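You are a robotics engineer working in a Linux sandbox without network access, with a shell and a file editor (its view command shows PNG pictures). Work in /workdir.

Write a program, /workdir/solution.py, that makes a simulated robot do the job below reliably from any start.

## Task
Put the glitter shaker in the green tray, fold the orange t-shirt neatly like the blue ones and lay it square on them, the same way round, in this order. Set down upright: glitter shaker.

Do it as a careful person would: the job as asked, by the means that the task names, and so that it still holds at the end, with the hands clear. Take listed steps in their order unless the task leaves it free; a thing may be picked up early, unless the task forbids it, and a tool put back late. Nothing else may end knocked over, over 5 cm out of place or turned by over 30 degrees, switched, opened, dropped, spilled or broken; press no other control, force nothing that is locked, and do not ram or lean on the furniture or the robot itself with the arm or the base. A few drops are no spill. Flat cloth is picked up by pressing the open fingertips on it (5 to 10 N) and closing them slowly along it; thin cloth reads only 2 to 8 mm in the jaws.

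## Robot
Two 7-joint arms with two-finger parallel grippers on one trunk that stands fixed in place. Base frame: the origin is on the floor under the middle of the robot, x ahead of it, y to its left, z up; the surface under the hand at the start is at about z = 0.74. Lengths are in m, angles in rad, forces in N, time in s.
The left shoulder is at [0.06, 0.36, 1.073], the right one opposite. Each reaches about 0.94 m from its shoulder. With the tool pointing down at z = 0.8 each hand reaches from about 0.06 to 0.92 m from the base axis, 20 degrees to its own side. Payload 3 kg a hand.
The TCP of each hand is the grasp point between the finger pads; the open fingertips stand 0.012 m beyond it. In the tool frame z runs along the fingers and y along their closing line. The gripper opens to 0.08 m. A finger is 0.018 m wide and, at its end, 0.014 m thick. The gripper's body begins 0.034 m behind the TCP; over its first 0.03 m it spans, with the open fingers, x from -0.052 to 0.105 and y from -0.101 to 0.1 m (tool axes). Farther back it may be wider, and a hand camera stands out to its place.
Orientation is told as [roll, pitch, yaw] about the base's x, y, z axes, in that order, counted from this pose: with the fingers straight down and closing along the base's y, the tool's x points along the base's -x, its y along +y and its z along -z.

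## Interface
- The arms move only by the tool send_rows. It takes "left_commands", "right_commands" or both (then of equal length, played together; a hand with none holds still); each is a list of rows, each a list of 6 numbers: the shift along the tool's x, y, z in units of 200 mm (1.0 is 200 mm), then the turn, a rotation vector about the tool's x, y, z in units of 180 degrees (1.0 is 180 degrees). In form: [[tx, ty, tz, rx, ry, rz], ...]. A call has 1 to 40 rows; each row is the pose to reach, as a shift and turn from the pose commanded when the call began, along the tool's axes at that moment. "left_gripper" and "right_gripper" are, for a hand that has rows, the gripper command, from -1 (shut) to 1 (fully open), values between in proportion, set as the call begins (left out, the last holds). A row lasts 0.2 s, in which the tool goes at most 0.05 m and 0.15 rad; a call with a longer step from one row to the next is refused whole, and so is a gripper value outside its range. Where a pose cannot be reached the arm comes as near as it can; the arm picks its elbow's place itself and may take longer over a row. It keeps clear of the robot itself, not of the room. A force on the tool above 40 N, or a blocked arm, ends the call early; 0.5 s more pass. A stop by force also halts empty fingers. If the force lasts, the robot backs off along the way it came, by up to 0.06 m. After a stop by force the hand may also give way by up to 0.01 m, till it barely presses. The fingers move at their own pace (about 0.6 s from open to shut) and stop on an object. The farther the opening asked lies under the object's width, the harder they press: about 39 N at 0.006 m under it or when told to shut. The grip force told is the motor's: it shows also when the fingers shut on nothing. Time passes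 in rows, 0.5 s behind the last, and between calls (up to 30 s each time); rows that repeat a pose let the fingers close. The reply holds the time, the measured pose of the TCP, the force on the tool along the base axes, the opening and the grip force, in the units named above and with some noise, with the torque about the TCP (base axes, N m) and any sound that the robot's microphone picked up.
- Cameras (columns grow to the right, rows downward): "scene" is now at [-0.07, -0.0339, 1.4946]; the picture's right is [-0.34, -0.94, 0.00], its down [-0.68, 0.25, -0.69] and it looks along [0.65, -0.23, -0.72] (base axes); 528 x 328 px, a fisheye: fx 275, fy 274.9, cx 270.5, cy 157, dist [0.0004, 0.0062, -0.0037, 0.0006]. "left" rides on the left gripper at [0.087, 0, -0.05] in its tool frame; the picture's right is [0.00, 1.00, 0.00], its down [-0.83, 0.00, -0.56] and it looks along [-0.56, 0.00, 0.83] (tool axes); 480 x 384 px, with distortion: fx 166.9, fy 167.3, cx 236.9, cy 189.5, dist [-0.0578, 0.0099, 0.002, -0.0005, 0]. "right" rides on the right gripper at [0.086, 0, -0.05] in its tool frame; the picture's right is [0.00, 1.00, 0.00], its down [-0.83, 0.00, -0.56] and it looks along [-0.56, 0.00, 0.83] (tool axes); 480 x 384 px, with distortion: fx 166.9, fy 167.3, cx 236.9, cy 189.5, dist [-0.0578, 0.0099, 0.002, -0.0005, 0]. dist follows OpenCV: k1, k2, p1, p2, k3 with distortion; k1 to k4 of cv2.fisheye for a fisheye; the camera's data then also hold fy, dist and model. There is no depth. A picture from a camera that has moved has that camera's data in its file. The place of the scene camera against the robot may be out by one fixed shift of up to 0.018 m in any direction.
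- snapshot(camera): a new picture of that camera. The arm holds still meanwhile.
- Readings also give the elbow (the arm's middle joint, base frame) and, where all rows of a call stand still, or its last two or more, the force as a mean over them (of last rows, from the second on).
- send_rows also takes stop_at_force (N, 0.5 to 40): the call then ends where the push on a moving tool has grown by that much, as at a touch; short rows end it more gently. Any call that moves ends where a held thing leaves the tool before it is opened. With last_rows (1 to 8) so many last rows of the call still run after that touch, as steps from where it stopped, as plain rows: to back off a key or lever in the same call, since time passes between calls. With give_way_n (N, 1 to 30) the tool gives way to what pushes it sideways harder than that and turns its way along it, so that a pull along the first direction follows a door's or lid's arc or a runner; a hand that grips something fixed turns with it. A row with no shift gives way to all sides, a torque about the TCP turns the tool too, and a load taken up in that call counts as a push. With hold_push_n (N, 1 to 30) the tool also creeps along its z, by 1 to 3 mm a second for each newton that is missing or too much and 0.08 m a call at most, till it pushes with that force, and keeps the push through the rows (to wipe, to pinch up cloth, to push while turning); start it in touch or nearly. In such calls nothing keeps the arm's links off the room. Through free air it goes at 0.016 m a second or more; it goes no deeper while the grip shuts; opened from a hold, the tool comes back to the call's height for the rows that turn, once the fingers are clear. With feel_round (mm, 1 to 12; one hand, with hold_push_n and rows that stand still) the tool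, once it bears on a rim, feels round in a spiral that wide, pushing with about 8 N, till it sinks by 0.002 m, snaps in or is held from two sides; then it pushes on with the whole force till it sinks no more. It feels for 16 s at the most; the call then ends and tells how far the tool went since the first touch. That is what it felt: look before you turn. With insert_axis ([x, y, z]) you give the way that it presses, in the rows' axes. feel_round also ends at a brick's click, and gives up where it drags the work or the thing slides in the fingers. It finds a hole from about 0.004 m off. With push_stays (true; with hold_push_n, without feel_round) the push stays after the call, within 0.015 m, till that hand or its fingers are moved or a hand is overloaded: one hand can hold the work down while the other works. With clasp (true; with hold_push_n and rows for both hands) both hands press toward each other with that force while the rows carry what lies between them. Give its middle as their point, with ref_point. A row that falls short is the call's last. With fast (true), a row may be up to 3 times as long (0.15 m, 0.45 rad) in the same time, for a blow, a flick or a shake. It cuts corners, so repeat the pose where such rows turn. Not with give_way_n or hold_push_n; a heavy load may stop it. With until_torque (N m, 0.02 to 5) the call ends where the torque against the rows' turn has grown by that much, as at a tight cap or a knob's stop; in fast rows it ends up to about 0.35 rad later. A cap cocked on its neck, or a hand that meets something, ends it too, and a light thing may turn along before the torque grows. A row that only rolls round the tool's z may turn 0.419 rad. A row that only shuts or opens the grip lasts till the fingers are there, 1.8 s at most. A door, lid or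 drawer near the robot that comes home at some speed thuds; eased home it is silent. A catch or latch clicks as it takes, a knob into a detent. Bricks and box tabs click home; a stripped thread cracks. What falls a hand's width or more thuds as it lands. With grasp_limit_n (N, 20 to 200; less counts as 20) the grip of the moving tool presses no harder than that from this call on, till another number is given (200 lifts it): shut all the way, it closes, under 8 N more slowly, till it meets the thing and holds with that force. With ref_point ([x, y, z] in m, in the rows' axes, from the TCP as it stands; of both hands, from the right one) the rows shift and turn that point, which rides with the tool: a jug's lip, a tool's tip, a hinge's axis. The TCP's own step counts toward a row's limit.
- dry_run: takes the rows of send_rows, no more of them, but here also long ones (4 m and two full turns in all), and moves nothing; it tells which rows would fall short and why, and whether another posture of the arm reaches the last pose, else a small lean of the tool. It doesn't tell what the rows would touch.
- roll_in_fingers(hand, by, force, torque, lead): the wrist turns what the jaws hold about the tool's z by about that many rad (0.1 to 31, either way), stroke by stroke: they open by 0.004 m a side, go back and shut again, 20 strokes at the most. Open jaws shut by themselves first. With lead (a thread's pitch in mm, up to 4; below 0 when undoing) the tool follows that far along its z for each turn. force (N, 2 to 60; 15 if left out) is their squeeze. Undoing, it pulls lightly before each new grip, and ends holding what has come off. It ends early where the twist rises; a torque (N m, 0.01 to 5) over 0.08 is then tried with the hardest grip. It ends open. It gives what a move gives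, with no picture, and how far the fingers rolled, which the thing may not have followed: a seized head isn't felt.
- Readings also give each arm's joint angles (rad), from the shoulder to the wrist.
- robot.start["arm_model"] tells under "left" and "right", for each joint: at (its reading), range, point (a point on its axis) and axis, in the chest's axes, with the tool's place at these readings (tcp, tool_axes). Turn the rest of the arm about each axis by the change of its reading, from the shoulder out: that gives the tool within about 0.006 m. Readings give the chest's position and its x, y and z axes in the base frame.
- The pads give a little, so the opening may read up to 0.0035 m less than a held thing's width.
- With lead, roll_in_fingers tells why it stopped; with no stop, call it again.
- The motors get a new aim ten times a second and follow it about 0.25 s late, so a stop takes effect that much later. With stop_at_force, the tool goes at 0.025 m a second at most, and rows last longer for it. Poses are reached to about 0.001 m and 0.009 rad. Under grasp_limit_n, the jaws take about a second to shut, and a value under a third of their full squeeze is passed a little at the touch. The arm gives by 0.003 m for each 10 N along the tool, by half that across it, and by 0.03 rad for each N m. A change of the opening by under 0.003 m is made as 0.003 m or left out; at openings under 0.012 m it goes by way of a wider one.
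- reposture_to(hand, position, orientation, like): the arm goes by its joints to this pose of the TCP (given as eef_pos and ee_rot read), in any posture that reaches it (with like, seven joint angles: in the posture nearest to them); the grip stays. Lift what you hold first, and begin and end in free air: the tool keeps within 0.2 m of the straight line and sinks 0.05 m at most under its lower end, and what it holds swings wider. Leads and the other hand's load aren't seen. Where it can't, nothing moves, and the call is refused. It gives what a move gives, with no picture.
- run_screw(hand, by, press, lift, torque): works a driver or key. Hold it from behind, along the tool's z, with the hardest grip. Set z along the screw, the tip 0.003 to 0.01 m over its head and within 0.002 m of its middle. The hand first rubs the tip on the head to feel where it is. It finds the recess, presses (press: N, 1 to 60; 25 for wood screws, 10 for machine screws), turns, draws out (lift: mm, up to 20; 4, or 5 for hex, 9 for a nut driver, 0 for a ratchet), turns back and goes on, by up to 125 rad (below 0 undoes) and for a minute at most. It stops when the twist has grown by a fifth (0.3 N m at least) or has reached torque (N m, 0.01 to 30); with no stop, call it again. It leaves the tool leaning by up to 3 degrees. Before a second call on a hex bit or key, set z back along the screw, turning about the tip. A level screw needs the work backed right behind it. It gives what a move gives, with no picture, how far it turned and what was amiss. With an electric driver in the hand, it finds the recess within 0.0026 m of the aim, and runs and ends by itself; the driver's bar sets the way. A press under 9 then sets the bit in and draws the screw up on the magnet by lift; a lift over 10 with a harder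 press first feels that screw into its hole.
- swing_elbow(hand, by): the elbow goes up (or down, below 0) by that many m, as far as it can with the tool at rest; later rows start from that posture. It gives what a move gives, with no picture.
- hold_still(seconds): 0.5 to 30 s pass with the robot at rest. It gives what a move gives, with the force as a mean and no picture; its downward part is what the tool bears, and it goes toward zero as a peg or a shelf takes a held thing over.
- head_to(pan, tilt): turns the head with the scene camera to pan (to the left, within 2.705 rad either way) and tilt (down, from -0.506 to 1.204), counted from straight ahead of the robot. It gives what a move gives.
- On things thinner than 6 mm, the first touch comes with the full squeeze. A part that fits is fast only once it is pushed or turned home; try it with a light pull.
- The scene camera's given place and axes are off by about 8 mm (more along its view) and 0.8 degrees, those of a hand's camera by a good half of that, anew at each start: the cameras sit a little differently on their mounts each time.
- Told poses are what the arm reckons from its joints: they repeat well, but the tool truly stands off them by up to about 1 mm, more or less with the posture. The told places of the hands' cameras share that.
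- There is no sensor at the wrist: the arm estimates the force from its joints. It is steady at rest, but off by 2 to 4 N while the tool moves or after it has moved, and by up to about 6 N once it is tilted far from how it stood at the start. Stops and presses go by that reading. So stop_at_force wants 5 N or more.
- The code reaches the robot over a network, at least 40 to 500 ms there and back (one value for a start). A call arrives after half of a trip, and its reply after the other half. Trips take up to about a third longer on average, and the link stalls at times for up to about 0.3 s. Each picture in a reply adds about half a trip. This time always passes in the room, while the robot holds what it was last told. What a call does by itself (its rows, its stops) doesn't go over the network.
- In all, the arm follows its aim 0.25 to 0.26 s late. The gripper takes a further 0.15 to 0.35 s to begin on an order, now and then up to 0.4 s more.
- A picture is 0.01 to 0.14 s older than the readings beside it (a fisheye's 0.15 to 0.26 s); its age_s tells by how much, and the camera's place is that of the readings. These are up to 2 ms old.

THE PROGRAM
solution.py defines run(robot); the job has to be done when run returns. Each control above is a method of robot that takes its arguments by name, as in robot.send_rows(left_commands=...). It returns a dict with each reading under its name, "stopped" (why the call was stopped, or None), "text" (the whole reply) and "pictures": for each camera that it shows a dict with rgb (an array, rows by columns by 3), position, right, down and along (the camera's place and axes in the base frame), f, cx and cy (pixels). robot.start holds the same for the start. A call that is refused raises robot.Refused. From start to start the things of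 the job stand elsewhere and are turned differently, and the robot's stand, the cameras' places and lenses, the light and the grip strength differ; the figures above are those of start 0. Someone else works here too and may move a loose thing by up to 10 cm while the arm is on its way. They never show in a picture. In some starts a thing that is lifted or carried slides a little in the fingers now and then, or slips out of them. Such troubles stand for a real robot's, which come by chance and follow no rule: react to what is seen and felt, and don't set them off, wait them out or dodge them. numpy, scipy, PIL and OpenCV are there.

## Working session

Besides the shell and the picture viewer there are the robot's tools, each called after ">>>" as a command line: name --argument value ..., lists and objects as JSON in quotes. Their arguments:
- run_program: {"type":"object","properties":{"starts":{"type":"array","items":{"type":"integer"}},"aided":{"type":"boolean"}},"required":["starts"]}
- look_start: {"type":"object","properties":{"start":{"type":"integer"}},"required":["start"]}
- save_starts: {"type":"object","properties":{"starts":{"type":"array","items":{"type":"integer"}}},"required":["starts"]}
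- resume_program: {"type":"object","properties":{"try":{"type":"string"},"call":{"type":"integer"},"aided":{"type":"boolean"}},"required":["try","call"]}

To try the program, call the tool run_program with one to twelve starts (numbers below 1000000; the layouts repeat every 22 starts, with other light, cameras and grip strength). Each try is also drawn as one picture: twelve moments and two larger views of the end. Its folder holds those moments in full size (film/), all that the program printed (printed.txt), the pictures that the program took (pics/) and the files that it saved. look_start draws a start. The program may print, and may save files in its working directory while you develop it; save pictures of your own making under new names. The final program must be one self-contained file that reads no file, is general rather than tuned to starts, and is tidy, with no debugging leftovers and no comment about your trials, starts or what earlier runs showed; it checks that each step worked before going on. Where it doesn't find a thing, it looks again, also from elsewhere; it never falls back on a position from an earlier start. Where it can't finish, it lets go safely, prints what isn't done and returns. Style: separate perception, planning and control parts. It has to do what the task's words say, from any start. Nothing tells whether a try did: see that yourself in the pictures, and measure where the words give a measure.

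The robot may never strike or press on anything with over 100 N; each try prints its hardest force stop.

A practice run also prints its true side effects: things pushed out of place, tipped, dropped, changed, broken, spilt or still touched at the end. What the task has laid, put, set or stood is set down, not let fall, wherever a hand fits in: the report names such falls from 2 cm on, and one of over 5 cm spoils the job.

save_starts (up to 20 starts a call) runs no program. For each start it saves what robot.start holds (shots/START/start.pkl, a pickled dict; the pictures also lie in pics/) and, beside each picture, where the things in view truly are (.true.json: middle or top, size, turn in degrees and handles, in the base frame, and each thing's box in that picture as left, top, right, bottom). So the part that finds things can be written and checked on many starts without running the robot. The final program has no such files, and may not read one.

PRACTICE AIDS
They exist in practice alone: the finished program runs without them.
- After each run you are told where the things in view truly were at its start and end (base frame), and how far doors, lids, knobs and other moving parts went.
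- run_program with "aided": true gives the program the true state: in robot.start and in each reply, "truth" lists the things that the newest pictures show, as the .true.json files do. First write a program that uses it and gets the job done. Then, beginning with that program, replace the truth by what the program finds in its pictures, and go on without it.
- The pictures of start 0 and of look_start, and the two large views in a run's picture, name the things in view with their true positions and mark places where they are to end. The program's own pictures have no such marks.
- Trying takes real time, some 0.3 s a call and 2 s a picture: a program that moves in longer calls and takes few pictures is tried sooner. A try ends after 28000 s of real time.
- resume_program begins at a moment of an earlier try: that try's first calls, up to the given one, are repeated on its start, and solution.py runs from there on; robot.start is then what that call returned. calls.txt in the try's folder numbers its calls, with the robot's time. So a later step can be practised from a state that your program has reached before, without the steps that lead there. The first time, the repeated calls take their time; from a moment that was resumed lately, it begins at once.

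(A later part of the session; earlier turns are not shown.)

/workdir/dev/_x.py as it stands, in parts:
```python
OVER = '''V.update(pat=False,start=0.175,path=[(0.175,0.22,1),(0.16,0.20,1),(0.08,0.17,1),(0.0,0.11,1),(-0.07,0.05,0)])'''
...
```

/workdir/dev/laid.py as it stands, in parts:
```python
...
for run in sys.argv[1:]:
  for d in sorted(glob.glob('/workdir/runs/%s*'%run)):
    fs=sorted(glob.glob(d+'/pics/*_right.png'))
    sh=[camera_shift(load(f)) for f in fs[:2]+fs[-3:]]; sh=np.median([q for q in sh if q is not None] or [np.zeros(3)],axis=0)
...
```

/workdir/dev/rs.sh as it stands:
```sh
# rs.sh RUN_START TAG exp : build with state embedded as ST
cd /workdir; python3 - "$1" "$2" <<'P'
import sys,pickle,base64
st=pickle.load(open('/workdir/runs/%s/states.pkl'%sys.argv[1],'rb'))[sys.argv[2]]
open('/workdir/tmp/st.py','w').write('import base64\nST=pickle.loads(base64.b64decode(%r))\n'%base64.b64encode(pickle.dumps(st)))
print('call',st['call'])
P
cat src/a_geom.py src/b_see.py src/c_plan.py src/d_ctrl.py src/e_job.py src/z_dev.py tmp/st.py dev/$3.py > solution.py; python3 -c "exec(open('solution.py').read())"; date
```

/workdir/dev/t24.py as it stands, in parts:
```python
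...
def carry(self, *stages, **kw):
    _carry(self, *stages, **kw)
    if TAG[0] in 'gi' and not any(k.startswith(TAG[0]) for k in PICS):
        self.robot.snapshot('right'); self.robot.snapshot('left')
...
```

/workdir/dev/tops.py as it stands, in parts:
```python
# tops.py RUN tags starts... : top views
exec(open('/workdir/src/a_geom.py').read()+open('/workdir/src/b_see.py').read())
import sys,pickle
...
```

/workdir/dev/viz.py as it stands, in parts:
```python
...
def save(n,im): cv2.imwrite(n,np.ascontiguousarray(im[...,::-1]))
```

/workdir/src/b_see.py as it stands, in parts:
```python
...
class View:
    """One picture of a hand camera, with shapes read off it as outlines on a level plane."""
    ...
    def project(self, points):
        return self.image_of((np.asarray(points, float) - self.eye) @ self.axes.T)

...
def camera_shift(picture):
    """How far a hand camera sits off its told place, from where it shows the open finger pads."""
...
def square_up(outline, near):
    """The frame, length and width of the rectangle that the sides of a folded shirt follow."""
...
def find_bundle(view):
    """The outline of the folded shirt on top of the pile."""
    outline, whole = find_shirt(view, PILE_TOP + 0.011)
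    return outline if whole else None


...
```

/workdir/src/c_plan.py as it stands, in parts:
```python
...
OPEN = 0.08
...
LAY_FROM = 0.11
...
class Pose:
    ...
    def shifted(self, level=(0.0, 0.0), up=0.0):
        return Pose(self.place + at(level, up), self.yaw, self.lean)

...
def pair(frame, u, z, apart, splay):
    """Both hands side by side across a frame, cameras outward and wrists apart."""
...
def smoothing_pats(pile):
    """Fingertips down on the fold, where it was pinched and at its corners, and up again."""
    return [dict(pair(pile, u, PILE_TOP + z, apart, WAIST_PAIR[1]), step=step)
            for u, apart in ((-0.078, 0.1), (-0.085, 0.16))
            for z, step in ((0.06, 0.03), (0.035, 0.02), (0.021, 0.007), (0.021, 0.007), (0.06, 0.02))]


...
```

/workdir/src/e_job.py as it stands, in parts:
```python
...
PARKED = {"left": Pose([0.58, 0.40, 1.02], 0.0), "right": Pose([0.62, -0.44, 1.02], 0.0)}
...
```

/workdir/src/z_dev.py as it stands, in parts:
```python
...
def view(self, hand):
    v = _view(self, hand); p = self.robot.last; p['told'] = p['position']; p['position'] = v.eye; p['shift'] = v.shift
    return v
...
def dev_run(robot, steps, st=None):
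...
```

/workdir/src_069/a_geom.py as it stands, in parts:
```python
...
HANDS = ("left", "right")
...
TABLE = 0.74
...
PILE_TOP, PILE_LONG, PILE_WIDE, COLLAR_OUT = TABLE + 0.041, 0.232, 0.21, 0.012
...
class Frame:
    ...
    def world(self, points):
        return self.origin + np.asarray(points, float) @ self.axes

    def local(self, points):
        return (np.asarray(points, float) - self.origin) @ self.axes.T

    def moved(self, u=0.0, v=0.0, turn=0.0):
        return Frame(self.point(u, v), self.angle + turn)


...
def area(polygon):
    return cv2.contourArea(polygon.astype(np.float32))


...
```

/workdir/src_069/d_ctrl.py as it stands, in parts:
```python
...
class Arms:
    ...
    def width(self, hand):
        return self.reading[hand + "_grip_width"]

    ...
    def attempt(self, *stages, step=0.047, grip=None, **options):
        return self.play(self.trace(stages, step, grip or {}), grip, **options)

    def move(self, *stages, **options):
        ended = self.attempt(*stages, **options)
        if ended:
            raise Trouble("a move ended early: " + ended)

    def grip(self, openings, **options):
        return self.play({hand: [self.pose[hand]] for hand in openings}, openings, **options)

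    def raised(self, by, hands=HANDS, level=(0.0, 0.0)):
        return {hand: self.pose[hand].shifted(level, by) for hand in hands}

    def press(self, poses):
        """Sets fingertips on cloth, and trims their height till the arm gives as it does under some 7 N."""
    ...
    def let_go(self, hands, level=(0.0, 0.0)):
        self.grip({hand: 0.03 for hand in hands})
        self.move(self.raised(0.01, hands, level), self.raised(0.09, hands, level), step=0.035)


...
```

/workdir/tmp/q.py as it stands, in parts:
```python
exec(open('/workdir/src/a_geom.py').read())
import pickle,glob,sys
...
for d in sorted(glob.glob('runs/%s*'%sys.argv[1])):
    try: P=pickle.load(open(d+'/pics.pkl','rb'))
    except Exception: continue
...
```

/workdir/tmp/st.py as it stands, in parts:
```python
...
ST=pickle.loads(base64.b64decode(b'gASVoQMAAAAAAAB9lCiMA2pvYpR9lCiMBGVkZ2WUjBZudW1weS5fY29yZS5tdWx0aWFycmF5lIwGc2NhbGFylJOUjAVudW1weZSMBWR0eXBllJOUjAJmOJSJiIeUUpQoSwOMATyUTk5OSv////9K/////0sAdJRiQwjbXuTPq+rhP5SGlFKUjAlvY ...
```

```bash
cd /workdir; grep -n "WAIST_PAIR =\|WAIST_PAIR, \|SHOULDER_PAIR, \|SHOULDER_PAIR =" src_0*/c_plan.py | head -20; for r in 057_start4 058_start4 059_start4; do echo $r; ls runs/$r; grep -A12 "== i" runs/$r/log.txt | head -14; done; for i in 7 8 9 10 11 12 20 21; do echo "--- t$i"; cat dev/t$i.py | head -30; done
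```

```text
src_063/c_plan.py:22:SHOULDER_PAIR, WAIST_PAIR = (0.16, 0.2), (0.095, 0.33)
src_069/c_plan.py:22:SHOULDER_PAIR, WAIST_PAIR = (0.16, 0.2), (0.095, 0.33)
057_start4
calls.txt
film
film.png
log.txt
pics
pics.pkl
printed.txt
solution.py
states.pkl
== i call 0 real 776
  1 t218 n25 l[0.6423, 0.1385, 0.845] F[-0.8, -0.3, 1.1] w0.0548 r[0.6478, 0.0228, 0.8443] F[0.3, -2.6, 0.5] w0.055
  2 t219 n6 l[0.6425, 0.1382, 0.7585] F[-0.3, -1.5, 7.6] w0.0548 r[0.6487, 0.0229, 0.7583] F[-0.7, -1.8, 9.8] w0.055
  3 t220 n1 l[0.6428, 0.1381, 0.7587] F[-1.1, -1.4, 5.3] w0.0548 r[0.6487, 0.0229, 0.7583] F[-0.5, -1.7, 9.4] w0.055
  4 t226 n1 l[0.643, 0.1379, 0.7589] F[-2.1, -1.1, 6.0] w0.0079 r[0.6487, 0.0236, 0.7583] F[1.0, -1.7, 7.6] w0.0079
  5 t227 n2 l[0.642, 0.1382, 0.7711] F[-0.4, -1.8, -1.4] w0.0075 r[0.6483, 0.0227, 0.7708] F[0.3, -1.3, 0.6] w0.0043
  6 t232 n21 l[0.7196, -0.1641, 1.0513] F[0.4, -0.3, -0.4] w0.0073 r[0.7868, -0.2596, 1.0506] F[-1.1, -1.6, 1.5] w0.0043
  7 PIC i0s glitter [0.771, 0.345, 0.77] -165.0 0 | shirt ABCD [[0.714, -0.192, 0.831], [0.774, -0.264, 0.821], [0.763, -0.238, 0.841], [0.726, -0.211, 0.856]] N [0.774, -0.215, 0.817] | folded  [0.665, -0.276, 0.771] -55.0 0 | folded  [0.674, -0.274, 0.75] -58.0 0
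  8 PIC i1r glitter [0.771, 0.345, 0.77] -165.0 0 | shirt ABCD [[0.72, -0.187, 0.831], [0.775, -0.264, 0.82], [0.766, -0.237, 0.841], [0.73, -0.207, 0.856]] N [0.779, -0.211, 0.818] | folded  [0.665, -0.276, 0.771] -55.0 0 | folded  [0.674, -0.274, 0.75] -58.0 0
  9 t237 n16 l[0.5505, -0.2831, 0.8066] F[0.4, -1.7, 4.1] w0.0075 r[0.6186, -0.3774, 0.8051] F[5.3, 1.2, 6.7] w0.0043
  10 t239 n1 l[0.5505, -0.2834, 0.807] F[-1.3, -1.4, 1.8] w0.0304 r[0.6189, -0.3776, 0.806] F[1.4, -1.8, 2.4] w0.0301
  11 t240 n4 l[0.5374, -0.2914, 0.8943] F[-1.4, -0.7, -1.4] w0.0304 r[0.6049, -0.3866, 0.8932] F[0.9, -0.9, 0.6] w0.0303
== j call 11 real 935
058_start4
calls.txt
film
film.png
log.txt
pics
pics.pkl
printed.txt
solution.py
states.pkl
== i call 0 real 1
  1 t217 n25 l[0.6418, 0.1428, 0.8456] F[-0.7, -0.8, 0.9] w0.0548 r[0.6484, 0.0178, 0.8445] F[1.8, -2.5, 1.7] w0.055
  2 t219 n6 l[0.6423, 0.143, 0.7583] F[-0.8, -0.4, 6.8] w0.0548 r[0.649, 0.0182, 0.7581] F[-0.5, -1.9, 10.5] w0.055
  3 t220 n1 l[0.6424, 0.143, 0.7586] F[-1.2, -0.5, 3.8] w0.0548
  4 t226 n1 l[0.6427, 0.1426, 0.7587] F[-2.1, -1.0, 4.5] w0.0069 r[0.6487, 0.0189, 0.7584] F[0.3, -1.0, 10.7] w0.0069
  5 t227 n2 l[0.6417, 0.1432, 0.771] F[-2.2, -0.4, -0.8] w0.0067 r[0.6484, 0.0182, 0.7693] F[0.5, -1.4, -0.9] w0.0067
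  6 t232 n21 l[0.7166, -0.1596, 1.0514] F[-0.8, -1.0, -0.6] w0.0043 r[0.7892, -0.2632, 1.0503] F[0.4, 0.0, 0.1] w0.0067
  7 PIC i0s glitter [0.771, 0.345, 0.77] -165.0 0 | shirt ABCD [[0.702, -0.161, 0.828], [0.774, -0.259, 0.83], [0.761, -0.246, 0.858], [0.721, -0.2, 0.845]] N [0.773, -0.206, 0.81] | folded  [0.665, -0.276, 0.771] -55.0 0 | folded  [0.674, -0.274, 0.75] -58.0 0
  8 PIC i1r glitter [0.771, 0.345, 0.77] -165.0 0 | shirt ABCD [[0.705, -0.158, 0.828], [0.779, -0.256, 0.83], [0.765, -0.244, 0.857], [0.726, -0.195, 0.845]] N [0.78, -0.2, 0.811] | folded  [0.665, -0.276, 0.771] -55.0 0 | folded  [0.674, -0.274, 0.75] -58.0 0
  9 t236 n16 l[0.5478, -0.2793, 0.8064] F[1.9, -0.9, 2.5] w0.0043 r[0.6209, -0.3825, 0.8048] F[1.1, 2.1, 8.4] w0.0067
  10 t238 n1 l[0.548, -0.279, 0.8071] F[-2.6, -1.8, 0.1] w0.0303 r[0.6209, -0.3829, 0.806] F[3.1, -1.3, 2.9] w0.0297
  11 t240 n4 l[0.5346, -0.2866, 0.8935] F[-1.0, -1.6, -1.1] w0.0304 r[0.6075, -0.3904, 0.8921] F[0.9, -1.9, 0.7] w0.0297
== j call 11 real 187
059_start4
calls.txt
film
film.png
log.txt
pics
pics.pkl
printed.txt
solution.py
states.pkl
== i call 0 real 1
  1 t217 n25 l[0.6421, 0.1383, 0.8454] F[-0.6, -0.1, 0.9] w0.0548 r[0.648, 0.023, 0.845] F[0.8, -2.2, 1.8] w0.055
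  2 t219 n6 l[0.6427, 0.1381, 0.7584] F[-1.5, -0.8, 7.6] w0.0548 r[0.6485, 0.0229, 0.7583] F[-1.1, -1.3, 9.3] w0.055
  3 t220 n1 l[0.6425, 0.1381, 0.7587] F[0.1, -0.6, 4.5] w0.0548 r[0.6491, 0.0232, 0.7582] F[-1.9, -3.3, 8.4] w0.055
  4 t226 n1 l[0.6432, 0.1381, 0.7588] F[-1.0, -1.2, 5.1] w0.0081 r[0.649, 0.0234, 0.7589] F[1.2, -0.9, 8.6] w0.0058
  5 t227 n2 l[0.6417, 0.1386, 0.7709] F[-1.4, -0.8, -0.9] w0.0076 r[0.648, 0.0228, 0.77] F[1.4, -1.1, -1.2] w0.0058
  6 t232 n21 l[0.7729, -0.1266, 1.0516] F[-0.8, -0.6, -0.1] w0.0073 r[0.8396, -0.2229, 1.0508] F[1.1, -1.1, 0.9] w0.0058
  7 PIC i0s glitter [0.771, 0.345, 0.77] -165.0 0 | shirt ABCD [[0.778, -0.155, 0.83], [0.838, -0.228, 0.83], [0.833, -0.225, 0.858], [0.787, -0.173, 0.854]] N [0.83, -0.172, 0.815] | folded  [0.665, -0.276, 0.771] -55.0 0 | folded  [0.674, -0.274, 0.75] -58.0 0
  8 PIC i1r glitter [0.771, 0.345, 0.77] -165.0 0 | shirt ABCD [[0.78, -0.153, 0.83], [0.84, -0.226, 0.83], [0.834, -0.223, 0.858], [0.788, -0.172, 0.854]] N [0.831, -0.17, 0.815] | folded  [0.665, -0.276, 0.771] -55.0 0 | folded  [0.674, -0.274, 0.75] -58.0 0
  9 t237 n20 l[0.5502, -0.2826, 0.8054] F[-0.9, -1.0, 3.0] w0.0075 r[0.6178, -0.3776, 0.8054] F[4.5, 0.8, 9.5] w0.0061
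  10 t239 n1 l[0.5496, -0.2831, 0.8043] F[-0.4, -2.8, 2.0] w0.0303 r[0.6186, -0.3772, 0.807] F[-1.4, -1.5, 1.8] w0.0298
  11 t241 n4 l[0.5372, -0.291, 0.8938] F[-1.5, -1.6, -1.9] w0.0304 r[0.6046, -0.3867, 0.8924] F[1.1, 0.0, 0.6] w0.0298
== j call 11 real 184
--- t7
import re
def run(robot):
    def test(job):
        A=job.arms; F=Frame([0.63,0.09],0.0)
        A.move(dict(shoulder_holds(F,0.04,PILE_TOP+0.27)))
        for x,y in ((0.68,-0.25),(0.745,-0.225),(0.72,-0.28),(0.64,-0.32),(0.77,-0.22)):
          for phi in (-15,0,15,25,35,45):
           for splay in (0.2,0.3):
            P=Frame([x,y],np.radians(phi))
            st=[shoulder_holds(P,u,PILE_TOP+z,splay) for u,z in ((0.10,0.27),(0.10,0.235),(0.08,0.21),(0,0.135),(-0.08,0.05),(-0.108,0.022),(-0.12,0.11))]
            paths=A.trace(st,0.047,{})
            n=len(paths['left']); idx=np.unique(np.linspace(0,n-1,min(n,40)).round().astype(int))
            r=A.robot.r.dry_run(**{h+'_commands':A.rows(h,[paths[h][i] for i in idx]) for h in HANDS})
            t=r['text']
            m=re.findall(r'row (\d+): ([^;]*); short by ([0-9.]+) m and ([0-9.]+)',t)
            print('RES',x,y,phi,splay,'reach %.3f lean %.2f n%d'%(reach('left',P.point(0.10,0.0775)),length(st[1]['left'].lean),len(idx)),(m[0],m[-1],max(k[2] for k in m)) if m else t[:50].replace('\n',' '))
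    dev_run(robot,[('a',test)],ST)
--- t8
V = dict(toe=0.0, apart=0.115, splay=0.3, start=0.11, drag=0.0, opening=0.055, pat=True, end=(-0.097, 0.022), quick=False)
exec(OVER)
def toed(st, toe):
    st['left'].yaw += toe; st['right'].yaw -= toe; return st
def lay(job):
    A = job.arms; waist, pile = job.waist, job.pile; sp, ap = V['splay'], V['apart']
    job.pinch_pair(waist, 0.0, sp, ap, V['opening'])
    def over(u, z, share=1.0, **more): return toed(dict(pair(pile, u, PILE_TOP + z, sp, ap), **more), share * V['toe'])
    q = 0 if V['quick'] else 1; u0 = V['start']
    A.attempt(toed(pair(waist, 0.0, TABLE + 0.10, sp, ap), V['toe'] / 2), toed(pair(waist, 0.04, TABLE + 0.24, sp, ap), V['toe']),
              toed(dict(pair(waist, 0.04, PILE_TOP + 0.27, sp, ap), hold=2 * q), V['toe']), over(u0, 0.27, hold=3 * q), step=0.04)
    if q: A.robot.snapshot('scene'); job.eyes.view('right')
    path = V.get('path') or [(u0, 0.235, 1), (0.08, 0.21, 1), (0.0, 0.13, 0.7), (-0.07, 0.05, 0.0)]
    A.attempt(*[over(*p) for p in path], over(*V['end'], 0.0), step=0.025)
    A.let_go(HANDS, -0.015 * pile.axes[0])
def side_view(job):
    P = job.pile
    job.arms.attempt({'right': Pose(at(P.point(-0.03, -0.21), 0.86), P.angle + QUARTER, 0.0 * P.axes[1])}, grip={'right': OPEN})
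    job.arms.attempt({'right': Pose(at(P.point(-0.03, -0.17), 0.79), P.angle + QUARTER, 0.2 * P.axes[1])})
    job.eyes.view('right')
    job.arms.attempt(job.arms.raised(0.15, ['right']))
def pat(job):
    A = job.arms
    poses = pair(job.pile, -0.08, PILE_TOP + 0.07, 0.3, 0.115)
    A.move({'right': poses['right'].shifted(up=0.1)}, {h: poses[h].shifted(up=0.06) for h in HANDS}, poses, grip={h: 0.012 for h in HANDS})
    for u, ap in ((-0.085, 0.115), (-0.085, 0.16), (-0.065, 0.115)):
        A.attempt(pair(job.pile, u, PILE_TOP + 0.06, 0.3, ap), dict(pair(job.pile, u, PILE_TOP + 0.02, 0.3, ap), hold=2), step=0.01)
        A.attempt(A.raised(0.04), step=0.02)
    A.move(A.raised(0.06))
def run(robot):
--- t9
NOTES = []
_low = Job.lower_shaker
def lower(self, hand, spot, floor):
    r = _low(self, hand, spot, floor); NOTES.append('%s low %.3f w%.3f' % (hand[0], r, self.arms.width(hand))); return r
Job.lower_shaker = lower
_take = Job.take_shaker
def take(self, hand, foot, tilt):
    r = _take(self, hand, foot, tilt)
    if r is not None: NOTES.append('%s miss %.3f' % (hand[0], length(r - foot)))
    return r
Job.take_shaker = take
def run(robot):
    dev_run(robot, STEPS[:2]); print(*NOTES, sep='; ')
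--- t10
NOTES = []
_low = Job.lower_shaker
FIRST = [True]
def lower(self, hand, spot, floor):
    arms = self.arms
    if FIRST[0] and (hand == 'left' or START % 4 == 0):
        FIRST[0] = False
        held = arms.pose[hand]; kind = START % 4
        if kind in (0, 1):
            arms.attempt({hand: held.shifted(up=0.02 + 0.02 * kind)}); arms.grip({hand: 0.045})
        else:
            share = (0.15, 0.5)[kind - 2]; d = spot - held.place[:2]; e = d / length(d)
            arms.attempt({hand: held.shifted(up=0.065)}, {hand: held.shifted(share * d - 0.05 * e, 0.065)})
            arms.attempt({hand: held.shifted(share * d + 0.12 * e, 0.065)}, grip={hand: 0.045})
        arms.grip({hand: 0.0}); NOTES.append('drop %d w%.3f' % (kind, arms.width(hand)))
        if not self.holds_shaker(hand): return 0.0
    r = _low(self, hand, spot, floor); NOTES.append('%s low %.3f w%.3f' % (hand[0], r, self.arms.width(hand))); return r
Job.lower_shaker = lower
_take = Job.take_shaker
def take(self, hand, foot, tilt):
    r = _take(self, hand, foot, tilt)
    if r is not None: NOTES.append('%s miss %.3f' % (hand[0], length(r - foot)))
    return r
Job.take_shaker = take
def run(robot):
    dev_run(robot, STEPS[:2]); print(*NOTES, sep='; ')
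--- t11
NOTES = []
def true(job):
    T = job.arms.robot.last['things'] or []
    b = sorted([t for t in T if 'blue' in t['name']], key=lambda t: -t['centre'][2])
    return [Frame(t['centre'], np.radians(t['yaw'] + 90)) for t in b]
def tests(job):
    global push_offset
    job.pile = job.pile_home = job.see_over_pile("the pile", find_pile, PARKED["right"].place[:2] + [0.11, 0.0])
    plan = {0: [(0.1, 0.5, 0.0), (-0.1, -0.5, 0.0), (0.1, 0.3, -0.02), (-0.1, -0.3, -0.02), (0.1, 0.7, 0.03), (-0.1, -0.7, 0.03)],
            1: [(-0.07, 0.6, -0.05), (0.07, -0.6, -0.05), (0.1, 0.3, 0.0), (-0.1, -0.3, 0.0), (-0.06, 0.7, -0.06), (0.06, -0.7, -0.06)]}[START % 2]
    for travel, turn, off in plan:
        push_offset = lambda *a: (off, 0.0)
        a = true(job)[0]; far = reach('right', pushing_point(job.pile, travel, off))
        job.push_pile(travel, turn); b = true(job); want = pushed(a, travel, turn)
        NOTES.append('%s reach %.2f: turned %.2f off %s shear %s %.2f' % ((travel, turn, off), far, b[0].angle - a.angle, (1000 * want.local(b[0].origin)).round(), (1000 * b[0].local(b[-1].origin)).round(), b[-1].angle - b[0].angle))
def run(robot):
    dev_run(robot, STEPS[:1] + [('h', tests)]); print(*NOTES, sep='\n')
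--- t12


def real_run(robot):
    def do(task, *steps):
        try:
            for step in steps:
                step()
        except (Trouble, robot.Refused) as trouble:
            print(f"Not done: {task} ({trouble}).")
            return False
        return True

    job = Job(robot)
    tasks = [("put the shaker in the tray", job.survey, job.place_shaker),
             ("fold the shirt", job.spread_shirt, job.fold_near_side, job.fold_far_side, job.turn_strip, job.turn_face_up),
             ("lay the shirt square on the pile", job.fetch_pile, job.lay_on_pile)]
    while tasks and do(*tasks[0]):
        del tasks[0]
    if tasks:
        for task, *_ in tasks[1:]:
            print(f"Not done: {task}.")
        do("let go of what the hands hold", job.put_down)
    pile_back = do("slide the pile back to its place", job.return_pile)
    if not tasks and do("leave the shaker in the tray", job.last_look) and pile_back:
        print("The job is done.")
NOTES = []
def true(job):
    T = job.arms.robot.last['things'] or []
    b = sorted([t for t in T if 'blue' in t['name']], key=lambda t: -t['centre'][2])
    return [Frame(t['centre'], np.radians(t['yaw'] + 90)) for t in b]
--- t20
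def tr(job, tag):
    job.arms.robot.snapshot('scene')
def hang(job):
    arms = job.arms
    job.pinch_strip("the waist", lambda: job.waist, 0.0, WAIST_PAIR, job.see_waist)
    rise, lay = lay_folded(job.waist, job.pile)
    arms.carry(*rise[:1]); job.eyes.view('right'); tr(job, 0)
    arms.carry(*rise[1:3]); job.eyes.view('right'); job.eyes.view('left'); tr(job, 0)
    arms.carry(*rise[3:]); job.eyes.view('right'); job.eyes.view('left'); tr(job, 0)
    for st in lay:
        arms.carry(st, step=0.025); job.eyes.view('right')
def run(robot):
    dev_run(robot, [('i', hang)], ST)
--- t21
def relay(job):
    arms = job.arms
    frame, long, wide = square_up(job.see_bundle(), job.pile.angle)
    print('note bundle', job.pile.local(frame.origin), np.degrees(frame.angle - job.pile.angle), long, wide)
    inset, opening = (0.036, 0.04) if START % 4 < 2 else (0.028, 0.04)
    fold = frame.moved(inset - long / 2)
    poses = pair(fold, 0.0, PILE_TOP + 0.018, *WAIST_PAIR)
    arms.move({"right": poses["right"].shifted(up=0.13)}, {"left": poses["left"].shifted(up=0.13)},
              {hand: poses[hand].shifted(up=0.09) for hand in HANDS}, grip=dict.fromkeys(HANDS, opening))
    print('note missed', arms.pinch(poses), arms.width('left'), arms.width('right'))
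    rise, lay = lay_folded(fold, job.pile)
    up = [pair(fold, u, PILE_TOP + z, *WAIST_PAIR) for u, z in ((0.02, 0.07), (0.09, 0.15), (0.17, 0.23))]
    arms.carry(*up, rise[-1], step=0.03)
    job.eyes.view('right')
    arms.carry(*lay, step=0.025)
    arms.let_go(HANDS, -0.015 * job.pile.axes[0])
    arms.move(*smoothing_pats(job.pile), grip=dict.fromkeys(HANDS, 0.012))
    arms.move(arms.raised(0.08), {"left": PARKED["left"]}, grip=dict.fromkeys(HANDS, OPEN))
    misfit(job.see_bundle(), job.pile)
NEAT = 0.06
RETURN_LEAN = 0.62 if START % 2 else 0.75
def run(robot):
    dev_run(robot, STEPS[:10] + [('r', relay), ('s', top_view)] + STEPS[10:])
```

```bash
cd /workdir; for d in runs/0[4-6]*; do o=$(grep -m1 -h "^OVER" $d/solution.py 2>/dev/null); [ -n "$o" ] && echo "$d $o $(grep -h '^bundle' $d/log.txt | head -1 | cut -c1-110)"; done; for r in 056_start0 060_start12 061_start4 062_start2; do grep -h "WAIST_PAIR =\|WAIST_PAIR, \|^SHOULDER_PAIR" runs/$r/solution.py | head -2; done; ls runs | grep -c .; ls runs | grep "^06[0-8]" | tr '\n' ' '
```

```text
runs/057_start4 OVER = '''pass''' bundle [[114, 108], [-115, 94], [-107, -93], [97, -126]] neck [121, -7] top 0.815 home [-103, 175] 5
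runs/058_start4 OVER = '''V.update(pat=False,toe=0.22,apart=0.125)''' bundle [[123, 105], [-110, 95], [-110, -85], [121, -103]] neck [128, -4] top 0.818 home [-105, 174] 5
runs/059_start4 OVER = '''V.update(pat=False,start=0.175,path=[(0.175,0.22,1),(0.16,0.20,1),(0.08,0.17,1),(0.0,0.11,1),(-0.07,0.05,0)])''' bundle [[117, 115], [-109, 96], [-104, -93], [111, -107]] neck [122, -2] top 0.811 home [-105, 174] 6
SHOULDER_PAIR, WAIST_PAIR = (0.16, 0.2), (0.115, 0.3)
        self.pinch_strip("the waist", lambda: self.waist, 0.0, WAIST_PAIR, self.see_waist)
SHOULDER_PAIR, WAIST_PAIR = (0.16, 0.2), (0.115, 0.3)
        self.pinch_strip("the waist", lambda: self.waist, 0.0, WAIST_PAIR, self.see_waist)
274
060_start12 060_start13 060_start14 060_start15 060_start16 060_start17 060_start18 060_start19 060_start20 060_start21 060_start3 060_start5 061_start0 062_start11 062_start12 062_start14 062_start15 062_start16 062_start17 062_start2 062_start21 062_start3 062_start4 062_start8 062_start9 063_start220 063_start221 063_start222 063_start223 063_start224 063_start225 063_start226 063_start227 063_start228 063_start229 063_start230 063_start231 064_start10021 064_start1012 064_start11022 064_start12023 064_start2013 064_start3014 064_start4015 064_start5016 064_start6017 064_start7018 064_start8019 064_start9020 065_start0 065_start1 065_start10 065_start2 065_start3 065_start5 065_start6 065_start7 066_start16 066_start3 067_start12 067_start13 067_start14 067_start3 068_start1 068_start10 068_start12 068_start13 068_start14 068_start2 068_start21 068_start4 068_start7 068_start8 grep: runs/061_start4/solution.py: No such file or directory
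```

```bash
cd /workdir; cat > dev/t25.py <<'E'
V = dict(opening=0.055, left=0.0475, right=0.0475, force=0.0022, slow=False)
exec(OVER)
NEAT = 0.08
def lay(job):
    global WAIST_PAIR
    arms = job.arms
    WAIST_PAIR = (V['left'] + V['right'], 0.33); off = (V['left'] - V['right']) / 2
    more = (V['opening'] - 0.055) / 2
    waist, pile = job.waist.moved(0.0, off), job.pile.moved(0.0, off)
    poses = pair(waist, 0.0, TABLE + 0.015, *WAIST_PAIR)
    arms.move({"left": poses["left"].shifted(up=0.13)}, {hand: poses[hand].shifted(up=0.09) for hand in HANDS}, grip=dict.fromkeys(HANDS, V['opening']))
    arms.press(poses)
    if V['force'] != 0.0022: arms.move(arms.raised(0.0022 - V['force']))
    if V['slow']: arms.grip({hand: 0.0 for hand in poses}, grasp_limit_n=100)
    else: arms.grip({hand: 0.0 for hand in poses})
    w0 = [arms.width(h) for h in HANDS]
    arms.attempt(arms.raised(0.015, poses), step=0.01)
    w1 = [arms.width(h) for h in HANDS]
    def hands(frame, u, z, **m): return dict(pair(frame, u, z, *WAIST_PAIR), **m)
    rise = [hands(waist, 0.0, TABLE + 0.10), hands(waist, 0.04, TABLE + 0.24), hands(waist, 0.04, PILE_TOP + 0.27, hold=2), hands(pile, LAY_FROM, PILE_TOP + 0.27, hold=3)]
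    way_in = ((LAY_FROM, 0.235 - more), (0.08, 0.21 - more), (0.0, 0.13 - more), (-0.07 + more / 2, 0.05), (-0.098 + more / 2, 0.023))
    arms.carry(*rise)
    w2 = [arms.width(h) for h in HANDS]
    job.eyes.view('right')
    arms.carry(*[hands(pile, u, PILE_TOP + z) for u, z in way_in], step=0.025)
    job.laden = True
    arms.let_go(HANDS, -0.015 * job.pile.axes[0])
    WAIST_PAIR = (0.095, 0.33)
    arms.move(*smoothing_pats(job.pile), grip=dict.fromkeys(HANDS, 0.012))
    arms.move(arms.raised(0.08), {"left": PARKED["left"]}, grip=dict.fromkeys(HANDS, OPEN))
    print('widths', w0, w1, w2)
def run(robot):
    dev_run(robot, [('i', lay), ('j', top_view)], ST)
    print(OVER, [l for l in open('log.txt') if l.startswith(('bundle', 'widths'))])
E
cat > dev/rv.sh <<'E'
# rv.sh RUN_START TAG exp 'OVER'
cd /workdir; (echo "OVER = '''$4'''"; cat dev/$3.py) > dev/_x.py; bash dev/rs.sh $1 $2 _x
E
bash dev/rv.sh 069_start239 i t25 'V.update(opening=0.075)'
```

```text
call 100
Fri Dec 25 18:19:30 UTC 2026
```

>>> resume_program --try "069_start239" --call 100 --aided true

```text
start 239: the program ran to its end; ended at 264 s after 14 calls; force stops 0; side effects: hs pile was pushed out of place; picture: runs/077_start239/film.png
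truly, at the start (base frame, m): glitter shaker middle [0.66, -0.283, 0.766], turned 158.0 degrees; green tray top [0.773, 0.348, 0.744], turned -77.0 degrees; orange t-shirt middle [0.781, 0.059, 0.75], its own corners (two of the hem, then the upper outer ends) [[0.717, 0.152, 0.767], [0.696, 0.111, 0.742], [0.779, 0.243, 0.758], [0.755, -0.212, 0.741]], the middle of its top edge [0.752, -0.022, 0.772], 42% lying open; small tray middle [0.773, 0.348, 0.752], turned -77.0 degrees
truly, at the end (base frame, m): glitter shaker middle [0.765, 0.345, 0.77], turned 158.0 degrees; green tray top [0.773, 0.348, 0.744], turned -77.0 degrees; orange t-shirt middle [0.698, -0.208, 0.794], its own corners (two of the hem, then the upper outer ends) [[0.763, -0.141, 0.797], [0.821, -0.231, 0.783], [0.827, -0.252, 0.781], [0.734, -0.158, 0.792]], the middle of its top edge [0.786, -0.124, 0.779], 29% lying open; folded blue t-shirt middle [0.693, -0.201, 0.771], turned -53.0 degrees; folded blue t-shirt middle [0.703, -0.199, 0.75], turned -56.0 degrees; small tray middle [0.773, 0.348, 0.752], turned -77.0 degrees
DONE
V.update(opening=0.075) ['widths [0.0067, 0.0077] [0.0067, 0.0074] [0.0064, 0.007]\n', 'bundle [[115, 103], [-113, 86], [-113, -93], [102, -101]] neck [121, 6] top 0.819 home [-43, 281] 61\n']
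```

```bash
cd /workdir; grep -h "^bundle\|w0.00" runs/070_start239/log.txt runs/071_start239/log.txt | cut -c1-170 | head -12; python3 dev/tops.py 077 j 239; bash dev/rv.sh 069_start239 i t25 'V.update(opening=0.055)'
```

```text
  4 t235 n1 l[0.6478, 0.1361, 0.7589] F[-1.0, -0.9, 4.5] w0.0077 r[0.6457, 0.0419, 0.7601] F[1.7, 1.6, 4.7] w0.008
  5 t236 n2 l[0.6469, 0.1359, 0.7721] F[-1.3, -1.3, -1.8] w0.0051 r[0.6454, 0.041, 0.7723] F[0.8, 0.7, 0.3] w0.0048
  6 t238 n2 l[0.6469, 0.1368, 0.8411] F[-0.4, -0.2, 0.6] w0.0051 r[0.6454, 0.0412, 0.8399] F[0.6, 0.2, 0.1] w0.0048
  9 t240 n8 l[0.6867, 0.1377, 1.0523] F[-0.9, -0.3, -0.6] w0.0051 r[0.6854, 0.0419, 1.0514] F[1.3, 1.1, 0.5] w0.0048
  13 t244 n10 l[0.7585, -0.0966, 1.0532] F[-0.8, -0.9, -0.6] w0.0048 r[0.8135, -0.1729, 1.0504] F[-0.1, 1.7, 0.6] w0.0048
  17 t245 n2 l[0.7582, -0.0961, 1.0181] F[-0.5, -1.9, -0.9] w0.0048 r[0.8138, -0.1729, 1.0158] F[-0.1, 1.0, -1.2] w0.0048
  19 t246 n2 l[0.7346, -0.1144, 0.993] F[-0.7, -0.2, -0.2] w0.0048 r[0.7894, -0.191, 0.9901] F[0.9, 0.8, -0.2] w0.0048
  21 t248 n5 l[0.6709, -0.1622, 0.9131] F[0.1, 0.3, -2.0] w0.0048 r[0.7254, -0.2387, 0.9114] F[0.2, 0.3, 0.7] w0.0045
  23 t250 n5 l[0.6153, -0.205, 0.8334] F[0.9, 0.5, -0.9] w0.0048 r[0.6698, -0.2803, 0.831] F[1.1, 1.1, 0.3] w0.0045
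  25 t252 n2 l[0.5932, -0.2218, 0.8082] F[1.6, -2.0, 2.1] w0.0048 r[0.6484, -0.2969, 0.8067] F[1.6, 2.4, 6.0] w0.0048
call 100
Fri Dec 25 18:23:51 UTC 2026
```

View /workdir/tmp/b.png

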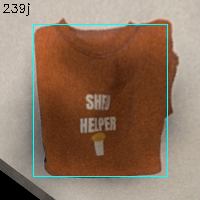

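```bash
cd /workdir; python3 dev/faceup.py 069 072
```

```text
069_start232 w 185 ang 3.4  left 29 right 2  end 213
069_start233 w 192 ang 2.7  left 22 right 1  end 213
069_start234 w 188 ang 1.5  left 0 right 4  end 209
069_start235 w 184 ang 3.0  left 4 right -1  end 213
069_start236 w 180 ang 1.4  left 11 right 3  end 211
069_start237 w 188 ang 2.1  left 22 right 0  end 208
069_start238 w 187 ang 1.5  left 13 right -1  end 209
069_start239 w 188 ang -3.6  left 24 right 18  end 207
069_start240 w 180 ang 4.1  left 11 right 3  end 207
069_start241 w 186 ang 0.7  left 19 right 5  end 211
069_start242 w 187 ang 4.1  left 31 right -1  end 207
069_start243 w 193 ang 4.0  left 25 right 22  end 207
072_start14 w 204 ang 0.1  left -2 right -1  end 210
072_start15 w 188 ang 0.7  left 7 right 6  end 209
072_start17 w 187 ang 2.8  left 16 right -1  end 208
072_start19 w 191 ang 3.0  left 19 right -2  end 213
072_start226 w 180 ang 1.3  left 19 right 5  end 211
072_start232 w 184 ang 3.2  left 24 right 26  end 213
072_start233 w 187 ang 4.4  left 17 right -1  end 215
072_start236 w 187 ang 1.6  left 6 right 10  end 211
072_start237 w 184 ang 3.2  left 28 right -1  end 214
072_start238 w 191 ang 1.3  left 12 right 30  end 210
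072_start239 w 185 ang 3.2  left 6 right -0  end 213
072_start240 w 182 ang 4.1  left 21 right -1  end 208
```

View /workdir/tmp/b.png

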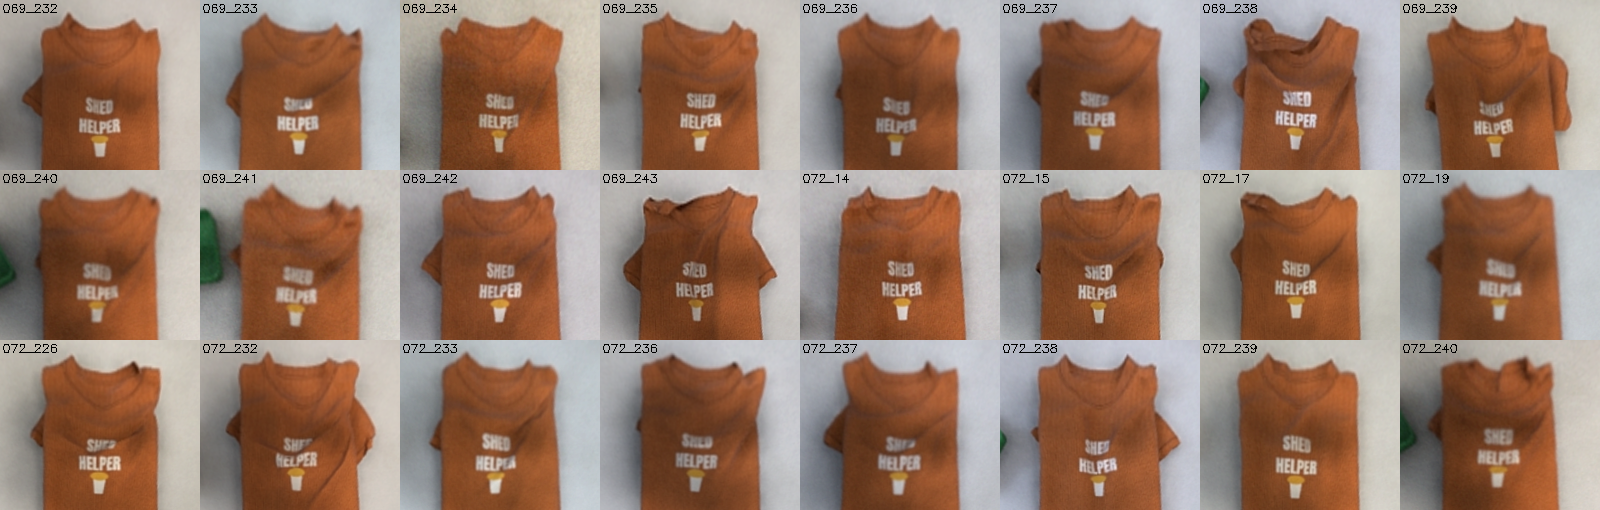

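```bash
cd /workdir; cat > dev/stick.py <<'E'
# stick.py RUN ... : outline of the finished bundle against its own rectangle
exec(open('/workdir/src/a_geom.py').read()+open('/workdir/src/b_see.py').read())
import sys,glob,json,os,pickle
from PIL import Image
def load(f):
    d=json.load(open(f[:-4]+'.json')); d['rgb']=np.array(Image.open(f).convert('RGB')); return d
ims=[]; res=0.0015; N=200
for run in sys.argv[1:]:
  rows=[]
  for d in sorted(glob.glob('/workdir/runs/%s*'%run)):
    fs=sorted(glob.glob(d+'/pics/*_right.png'))
    sh=[camera_shift(load(f)) for f in fs[:2]+fs[-2:]]; sh=np.median([q for q in sh if q is not None] or [np.zeros(3)],axis=0)
    v=View(load(fs[-1]),sh); o=find_bundle(v)
    if o is None or area(o)<0.03: print(d,'none'); continue
    F=square_up(o,0.1)[0]
    if os.path.exists(d+'/pics.pkl'):
        P=[p for p in pickle.load(open(d+'/pics.pkl','rb')).values() if 'pile' in p]
        if P: F=square_up(o,P[-1]['pile'][1])[0]
    p=F.local(o)*1000; out=[]; med=[]
    for s in (1,-1):
        e=p[(s*p[:,1]>50)&(abs(p[:,0])<85)]; m=np.median(s*e[:,1]); med.append(m); out.append((s*p[:,1]).max()-m)
    print('%-9s'%d[14:].replace('start',''),'long %3.0f wide %3.0f (max %3.0f)  stick L %2.0f R %2.0f'%(np.ptp(p[:,0]),sum(med),np.ptp(p[:,1]),*out),'*' if max(out)>15 else ''); rows.append([sum(med),np.ptp(p[:,1]),np.ptp(p[:,0]),*out])
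    g=(np.arange(N)-N/2)*res; U,V=np.meshgrid(-g,-g,indexing='ij'); W=F.world(np.stack([U,V],-1).reshape(-1,2))
    px=v.project(np.c_[W,np.full(len(W),0.79)]).reshape(N,N,2).astype(np.float32)
    im=cv2.remap(v.rgb,px[...,0],px[...,1],cv2.INTER_CUBIC); im=np.clip(im*(190/np.percentile(im,90)),0,255).astype(np.uint8).copy()
    cv2.putText(im,d[14:].replace('start',''),(2,12),0,0.4,(0,0,0),1); ims.append(im)
  print('mean',np.mean(rows,0).round(1))
cols=6
while len(ims)%cols: ims.append(np.zeros_like(ims[0]))
Image.fromarray(np.vstack([np.hstack(ims[i:i+cols]) for i in range(0,len(ims),cols)])).save('/workdir/tmp/b.png')
E
python3 dev/stick.py 063 069 072
```

```text
063_220   long 243 wide 195 (max 201)  stick L  5 R  2 
063_221   long 252 wide 207 (max 220)  stick L  7 R  5 
063_222   long 243 wide 200 (max 208)  stick L  4 R  4 
063_223   long 241 wide 201 (max 206)  stick L  1 R  4 
063_224   long 243 wide 199 (max 207)  stick L  3 R  5 
063_225   long 233 wide 196 (max 207)  stick L  5 R  7 
063_226   long 246 wide 199 (max 211)  stick L  6 R  6 
063_227   long 242 wide 205 (max 214)  stick L  4 R  5 
063_228   long 249 wide 191 (max 205)  stick L  6 R  7 
063_229   long 246 wide 209 (max 213)  stick L  2 R  2 
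063_230   long 244 wide 192 (max 206)  stick L  9 R  5 
063_231   long 256 wide 203 (max 212)  stick L  5 R  4 
mean [199.8 209.1 244.9   4.7   4.7]
069_232   long 254 wide 198 (max 213)  stick L  7 R  8 
069_233   long 236 wide 206 (max 220)  stick L  8 R  6 
069_234   long 245 wide 206 (max 213)  stick L  6 R  1 
069_235   long 250 wide 193 (max 205)  stick L  8 R  4 
069_236   long 247 wide 196 (max 211)  stick L  9 R  6 
069_237   long 244 wide 207 (max 230)  stick L 10 R 12 
069_238   long 252 wide 202 (max 205)  stick L  2 R  1 
069_239   long 250 wide 220 (max 234)  stick L 10 R  5 
069_240   long 244 wide 200 (max 212)  stick L  7 R  5 
069_241   long 251 wide 202 (max 214)  stick L  5 R  7 
069_242   long 249 wide 195 (max 203)  stick L  6 R  3 
069_243   long 241 wide 201 (max 210)  stick L  6 R  2 
mean [202.3 214.1 246.9   7.    4.9]
072_14    long 237 wide 220 (max 225)  stick L  1 R  4 
072_15    long 238 wide 207 (max 227)  stick L 11 R  9 
072_17    long 233 wide 231 (max 238)  stick L  3 R  3 
072_19    long 242 wide 207 (max 216)  stick L  4 R  5 
072_226   long 239 wide 213 (max 220)  stick L  6 R  2 
072_232   long 239 wide 212 (max 232)  stick L 10 R 10 
072_233   long 238 wide 216 (max 231)  stick L  4 R 11 
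072_236   long 235 wide 216 (max 229)  stick L  3 R 10 
072_237   long 241 wide 209 (max 222)  stick L  3 R 11 
072_238   long 241 wide 202 (max 221)  stick L  7 R 12 
072_239   long 249 wide 211 (max 241)  stick L 12 R 18 *
072_240   long 236 wide 218 (max 241)  stick L  8 R 16 *
mean [213.6 228.6 239.    5.8   9.2]
```

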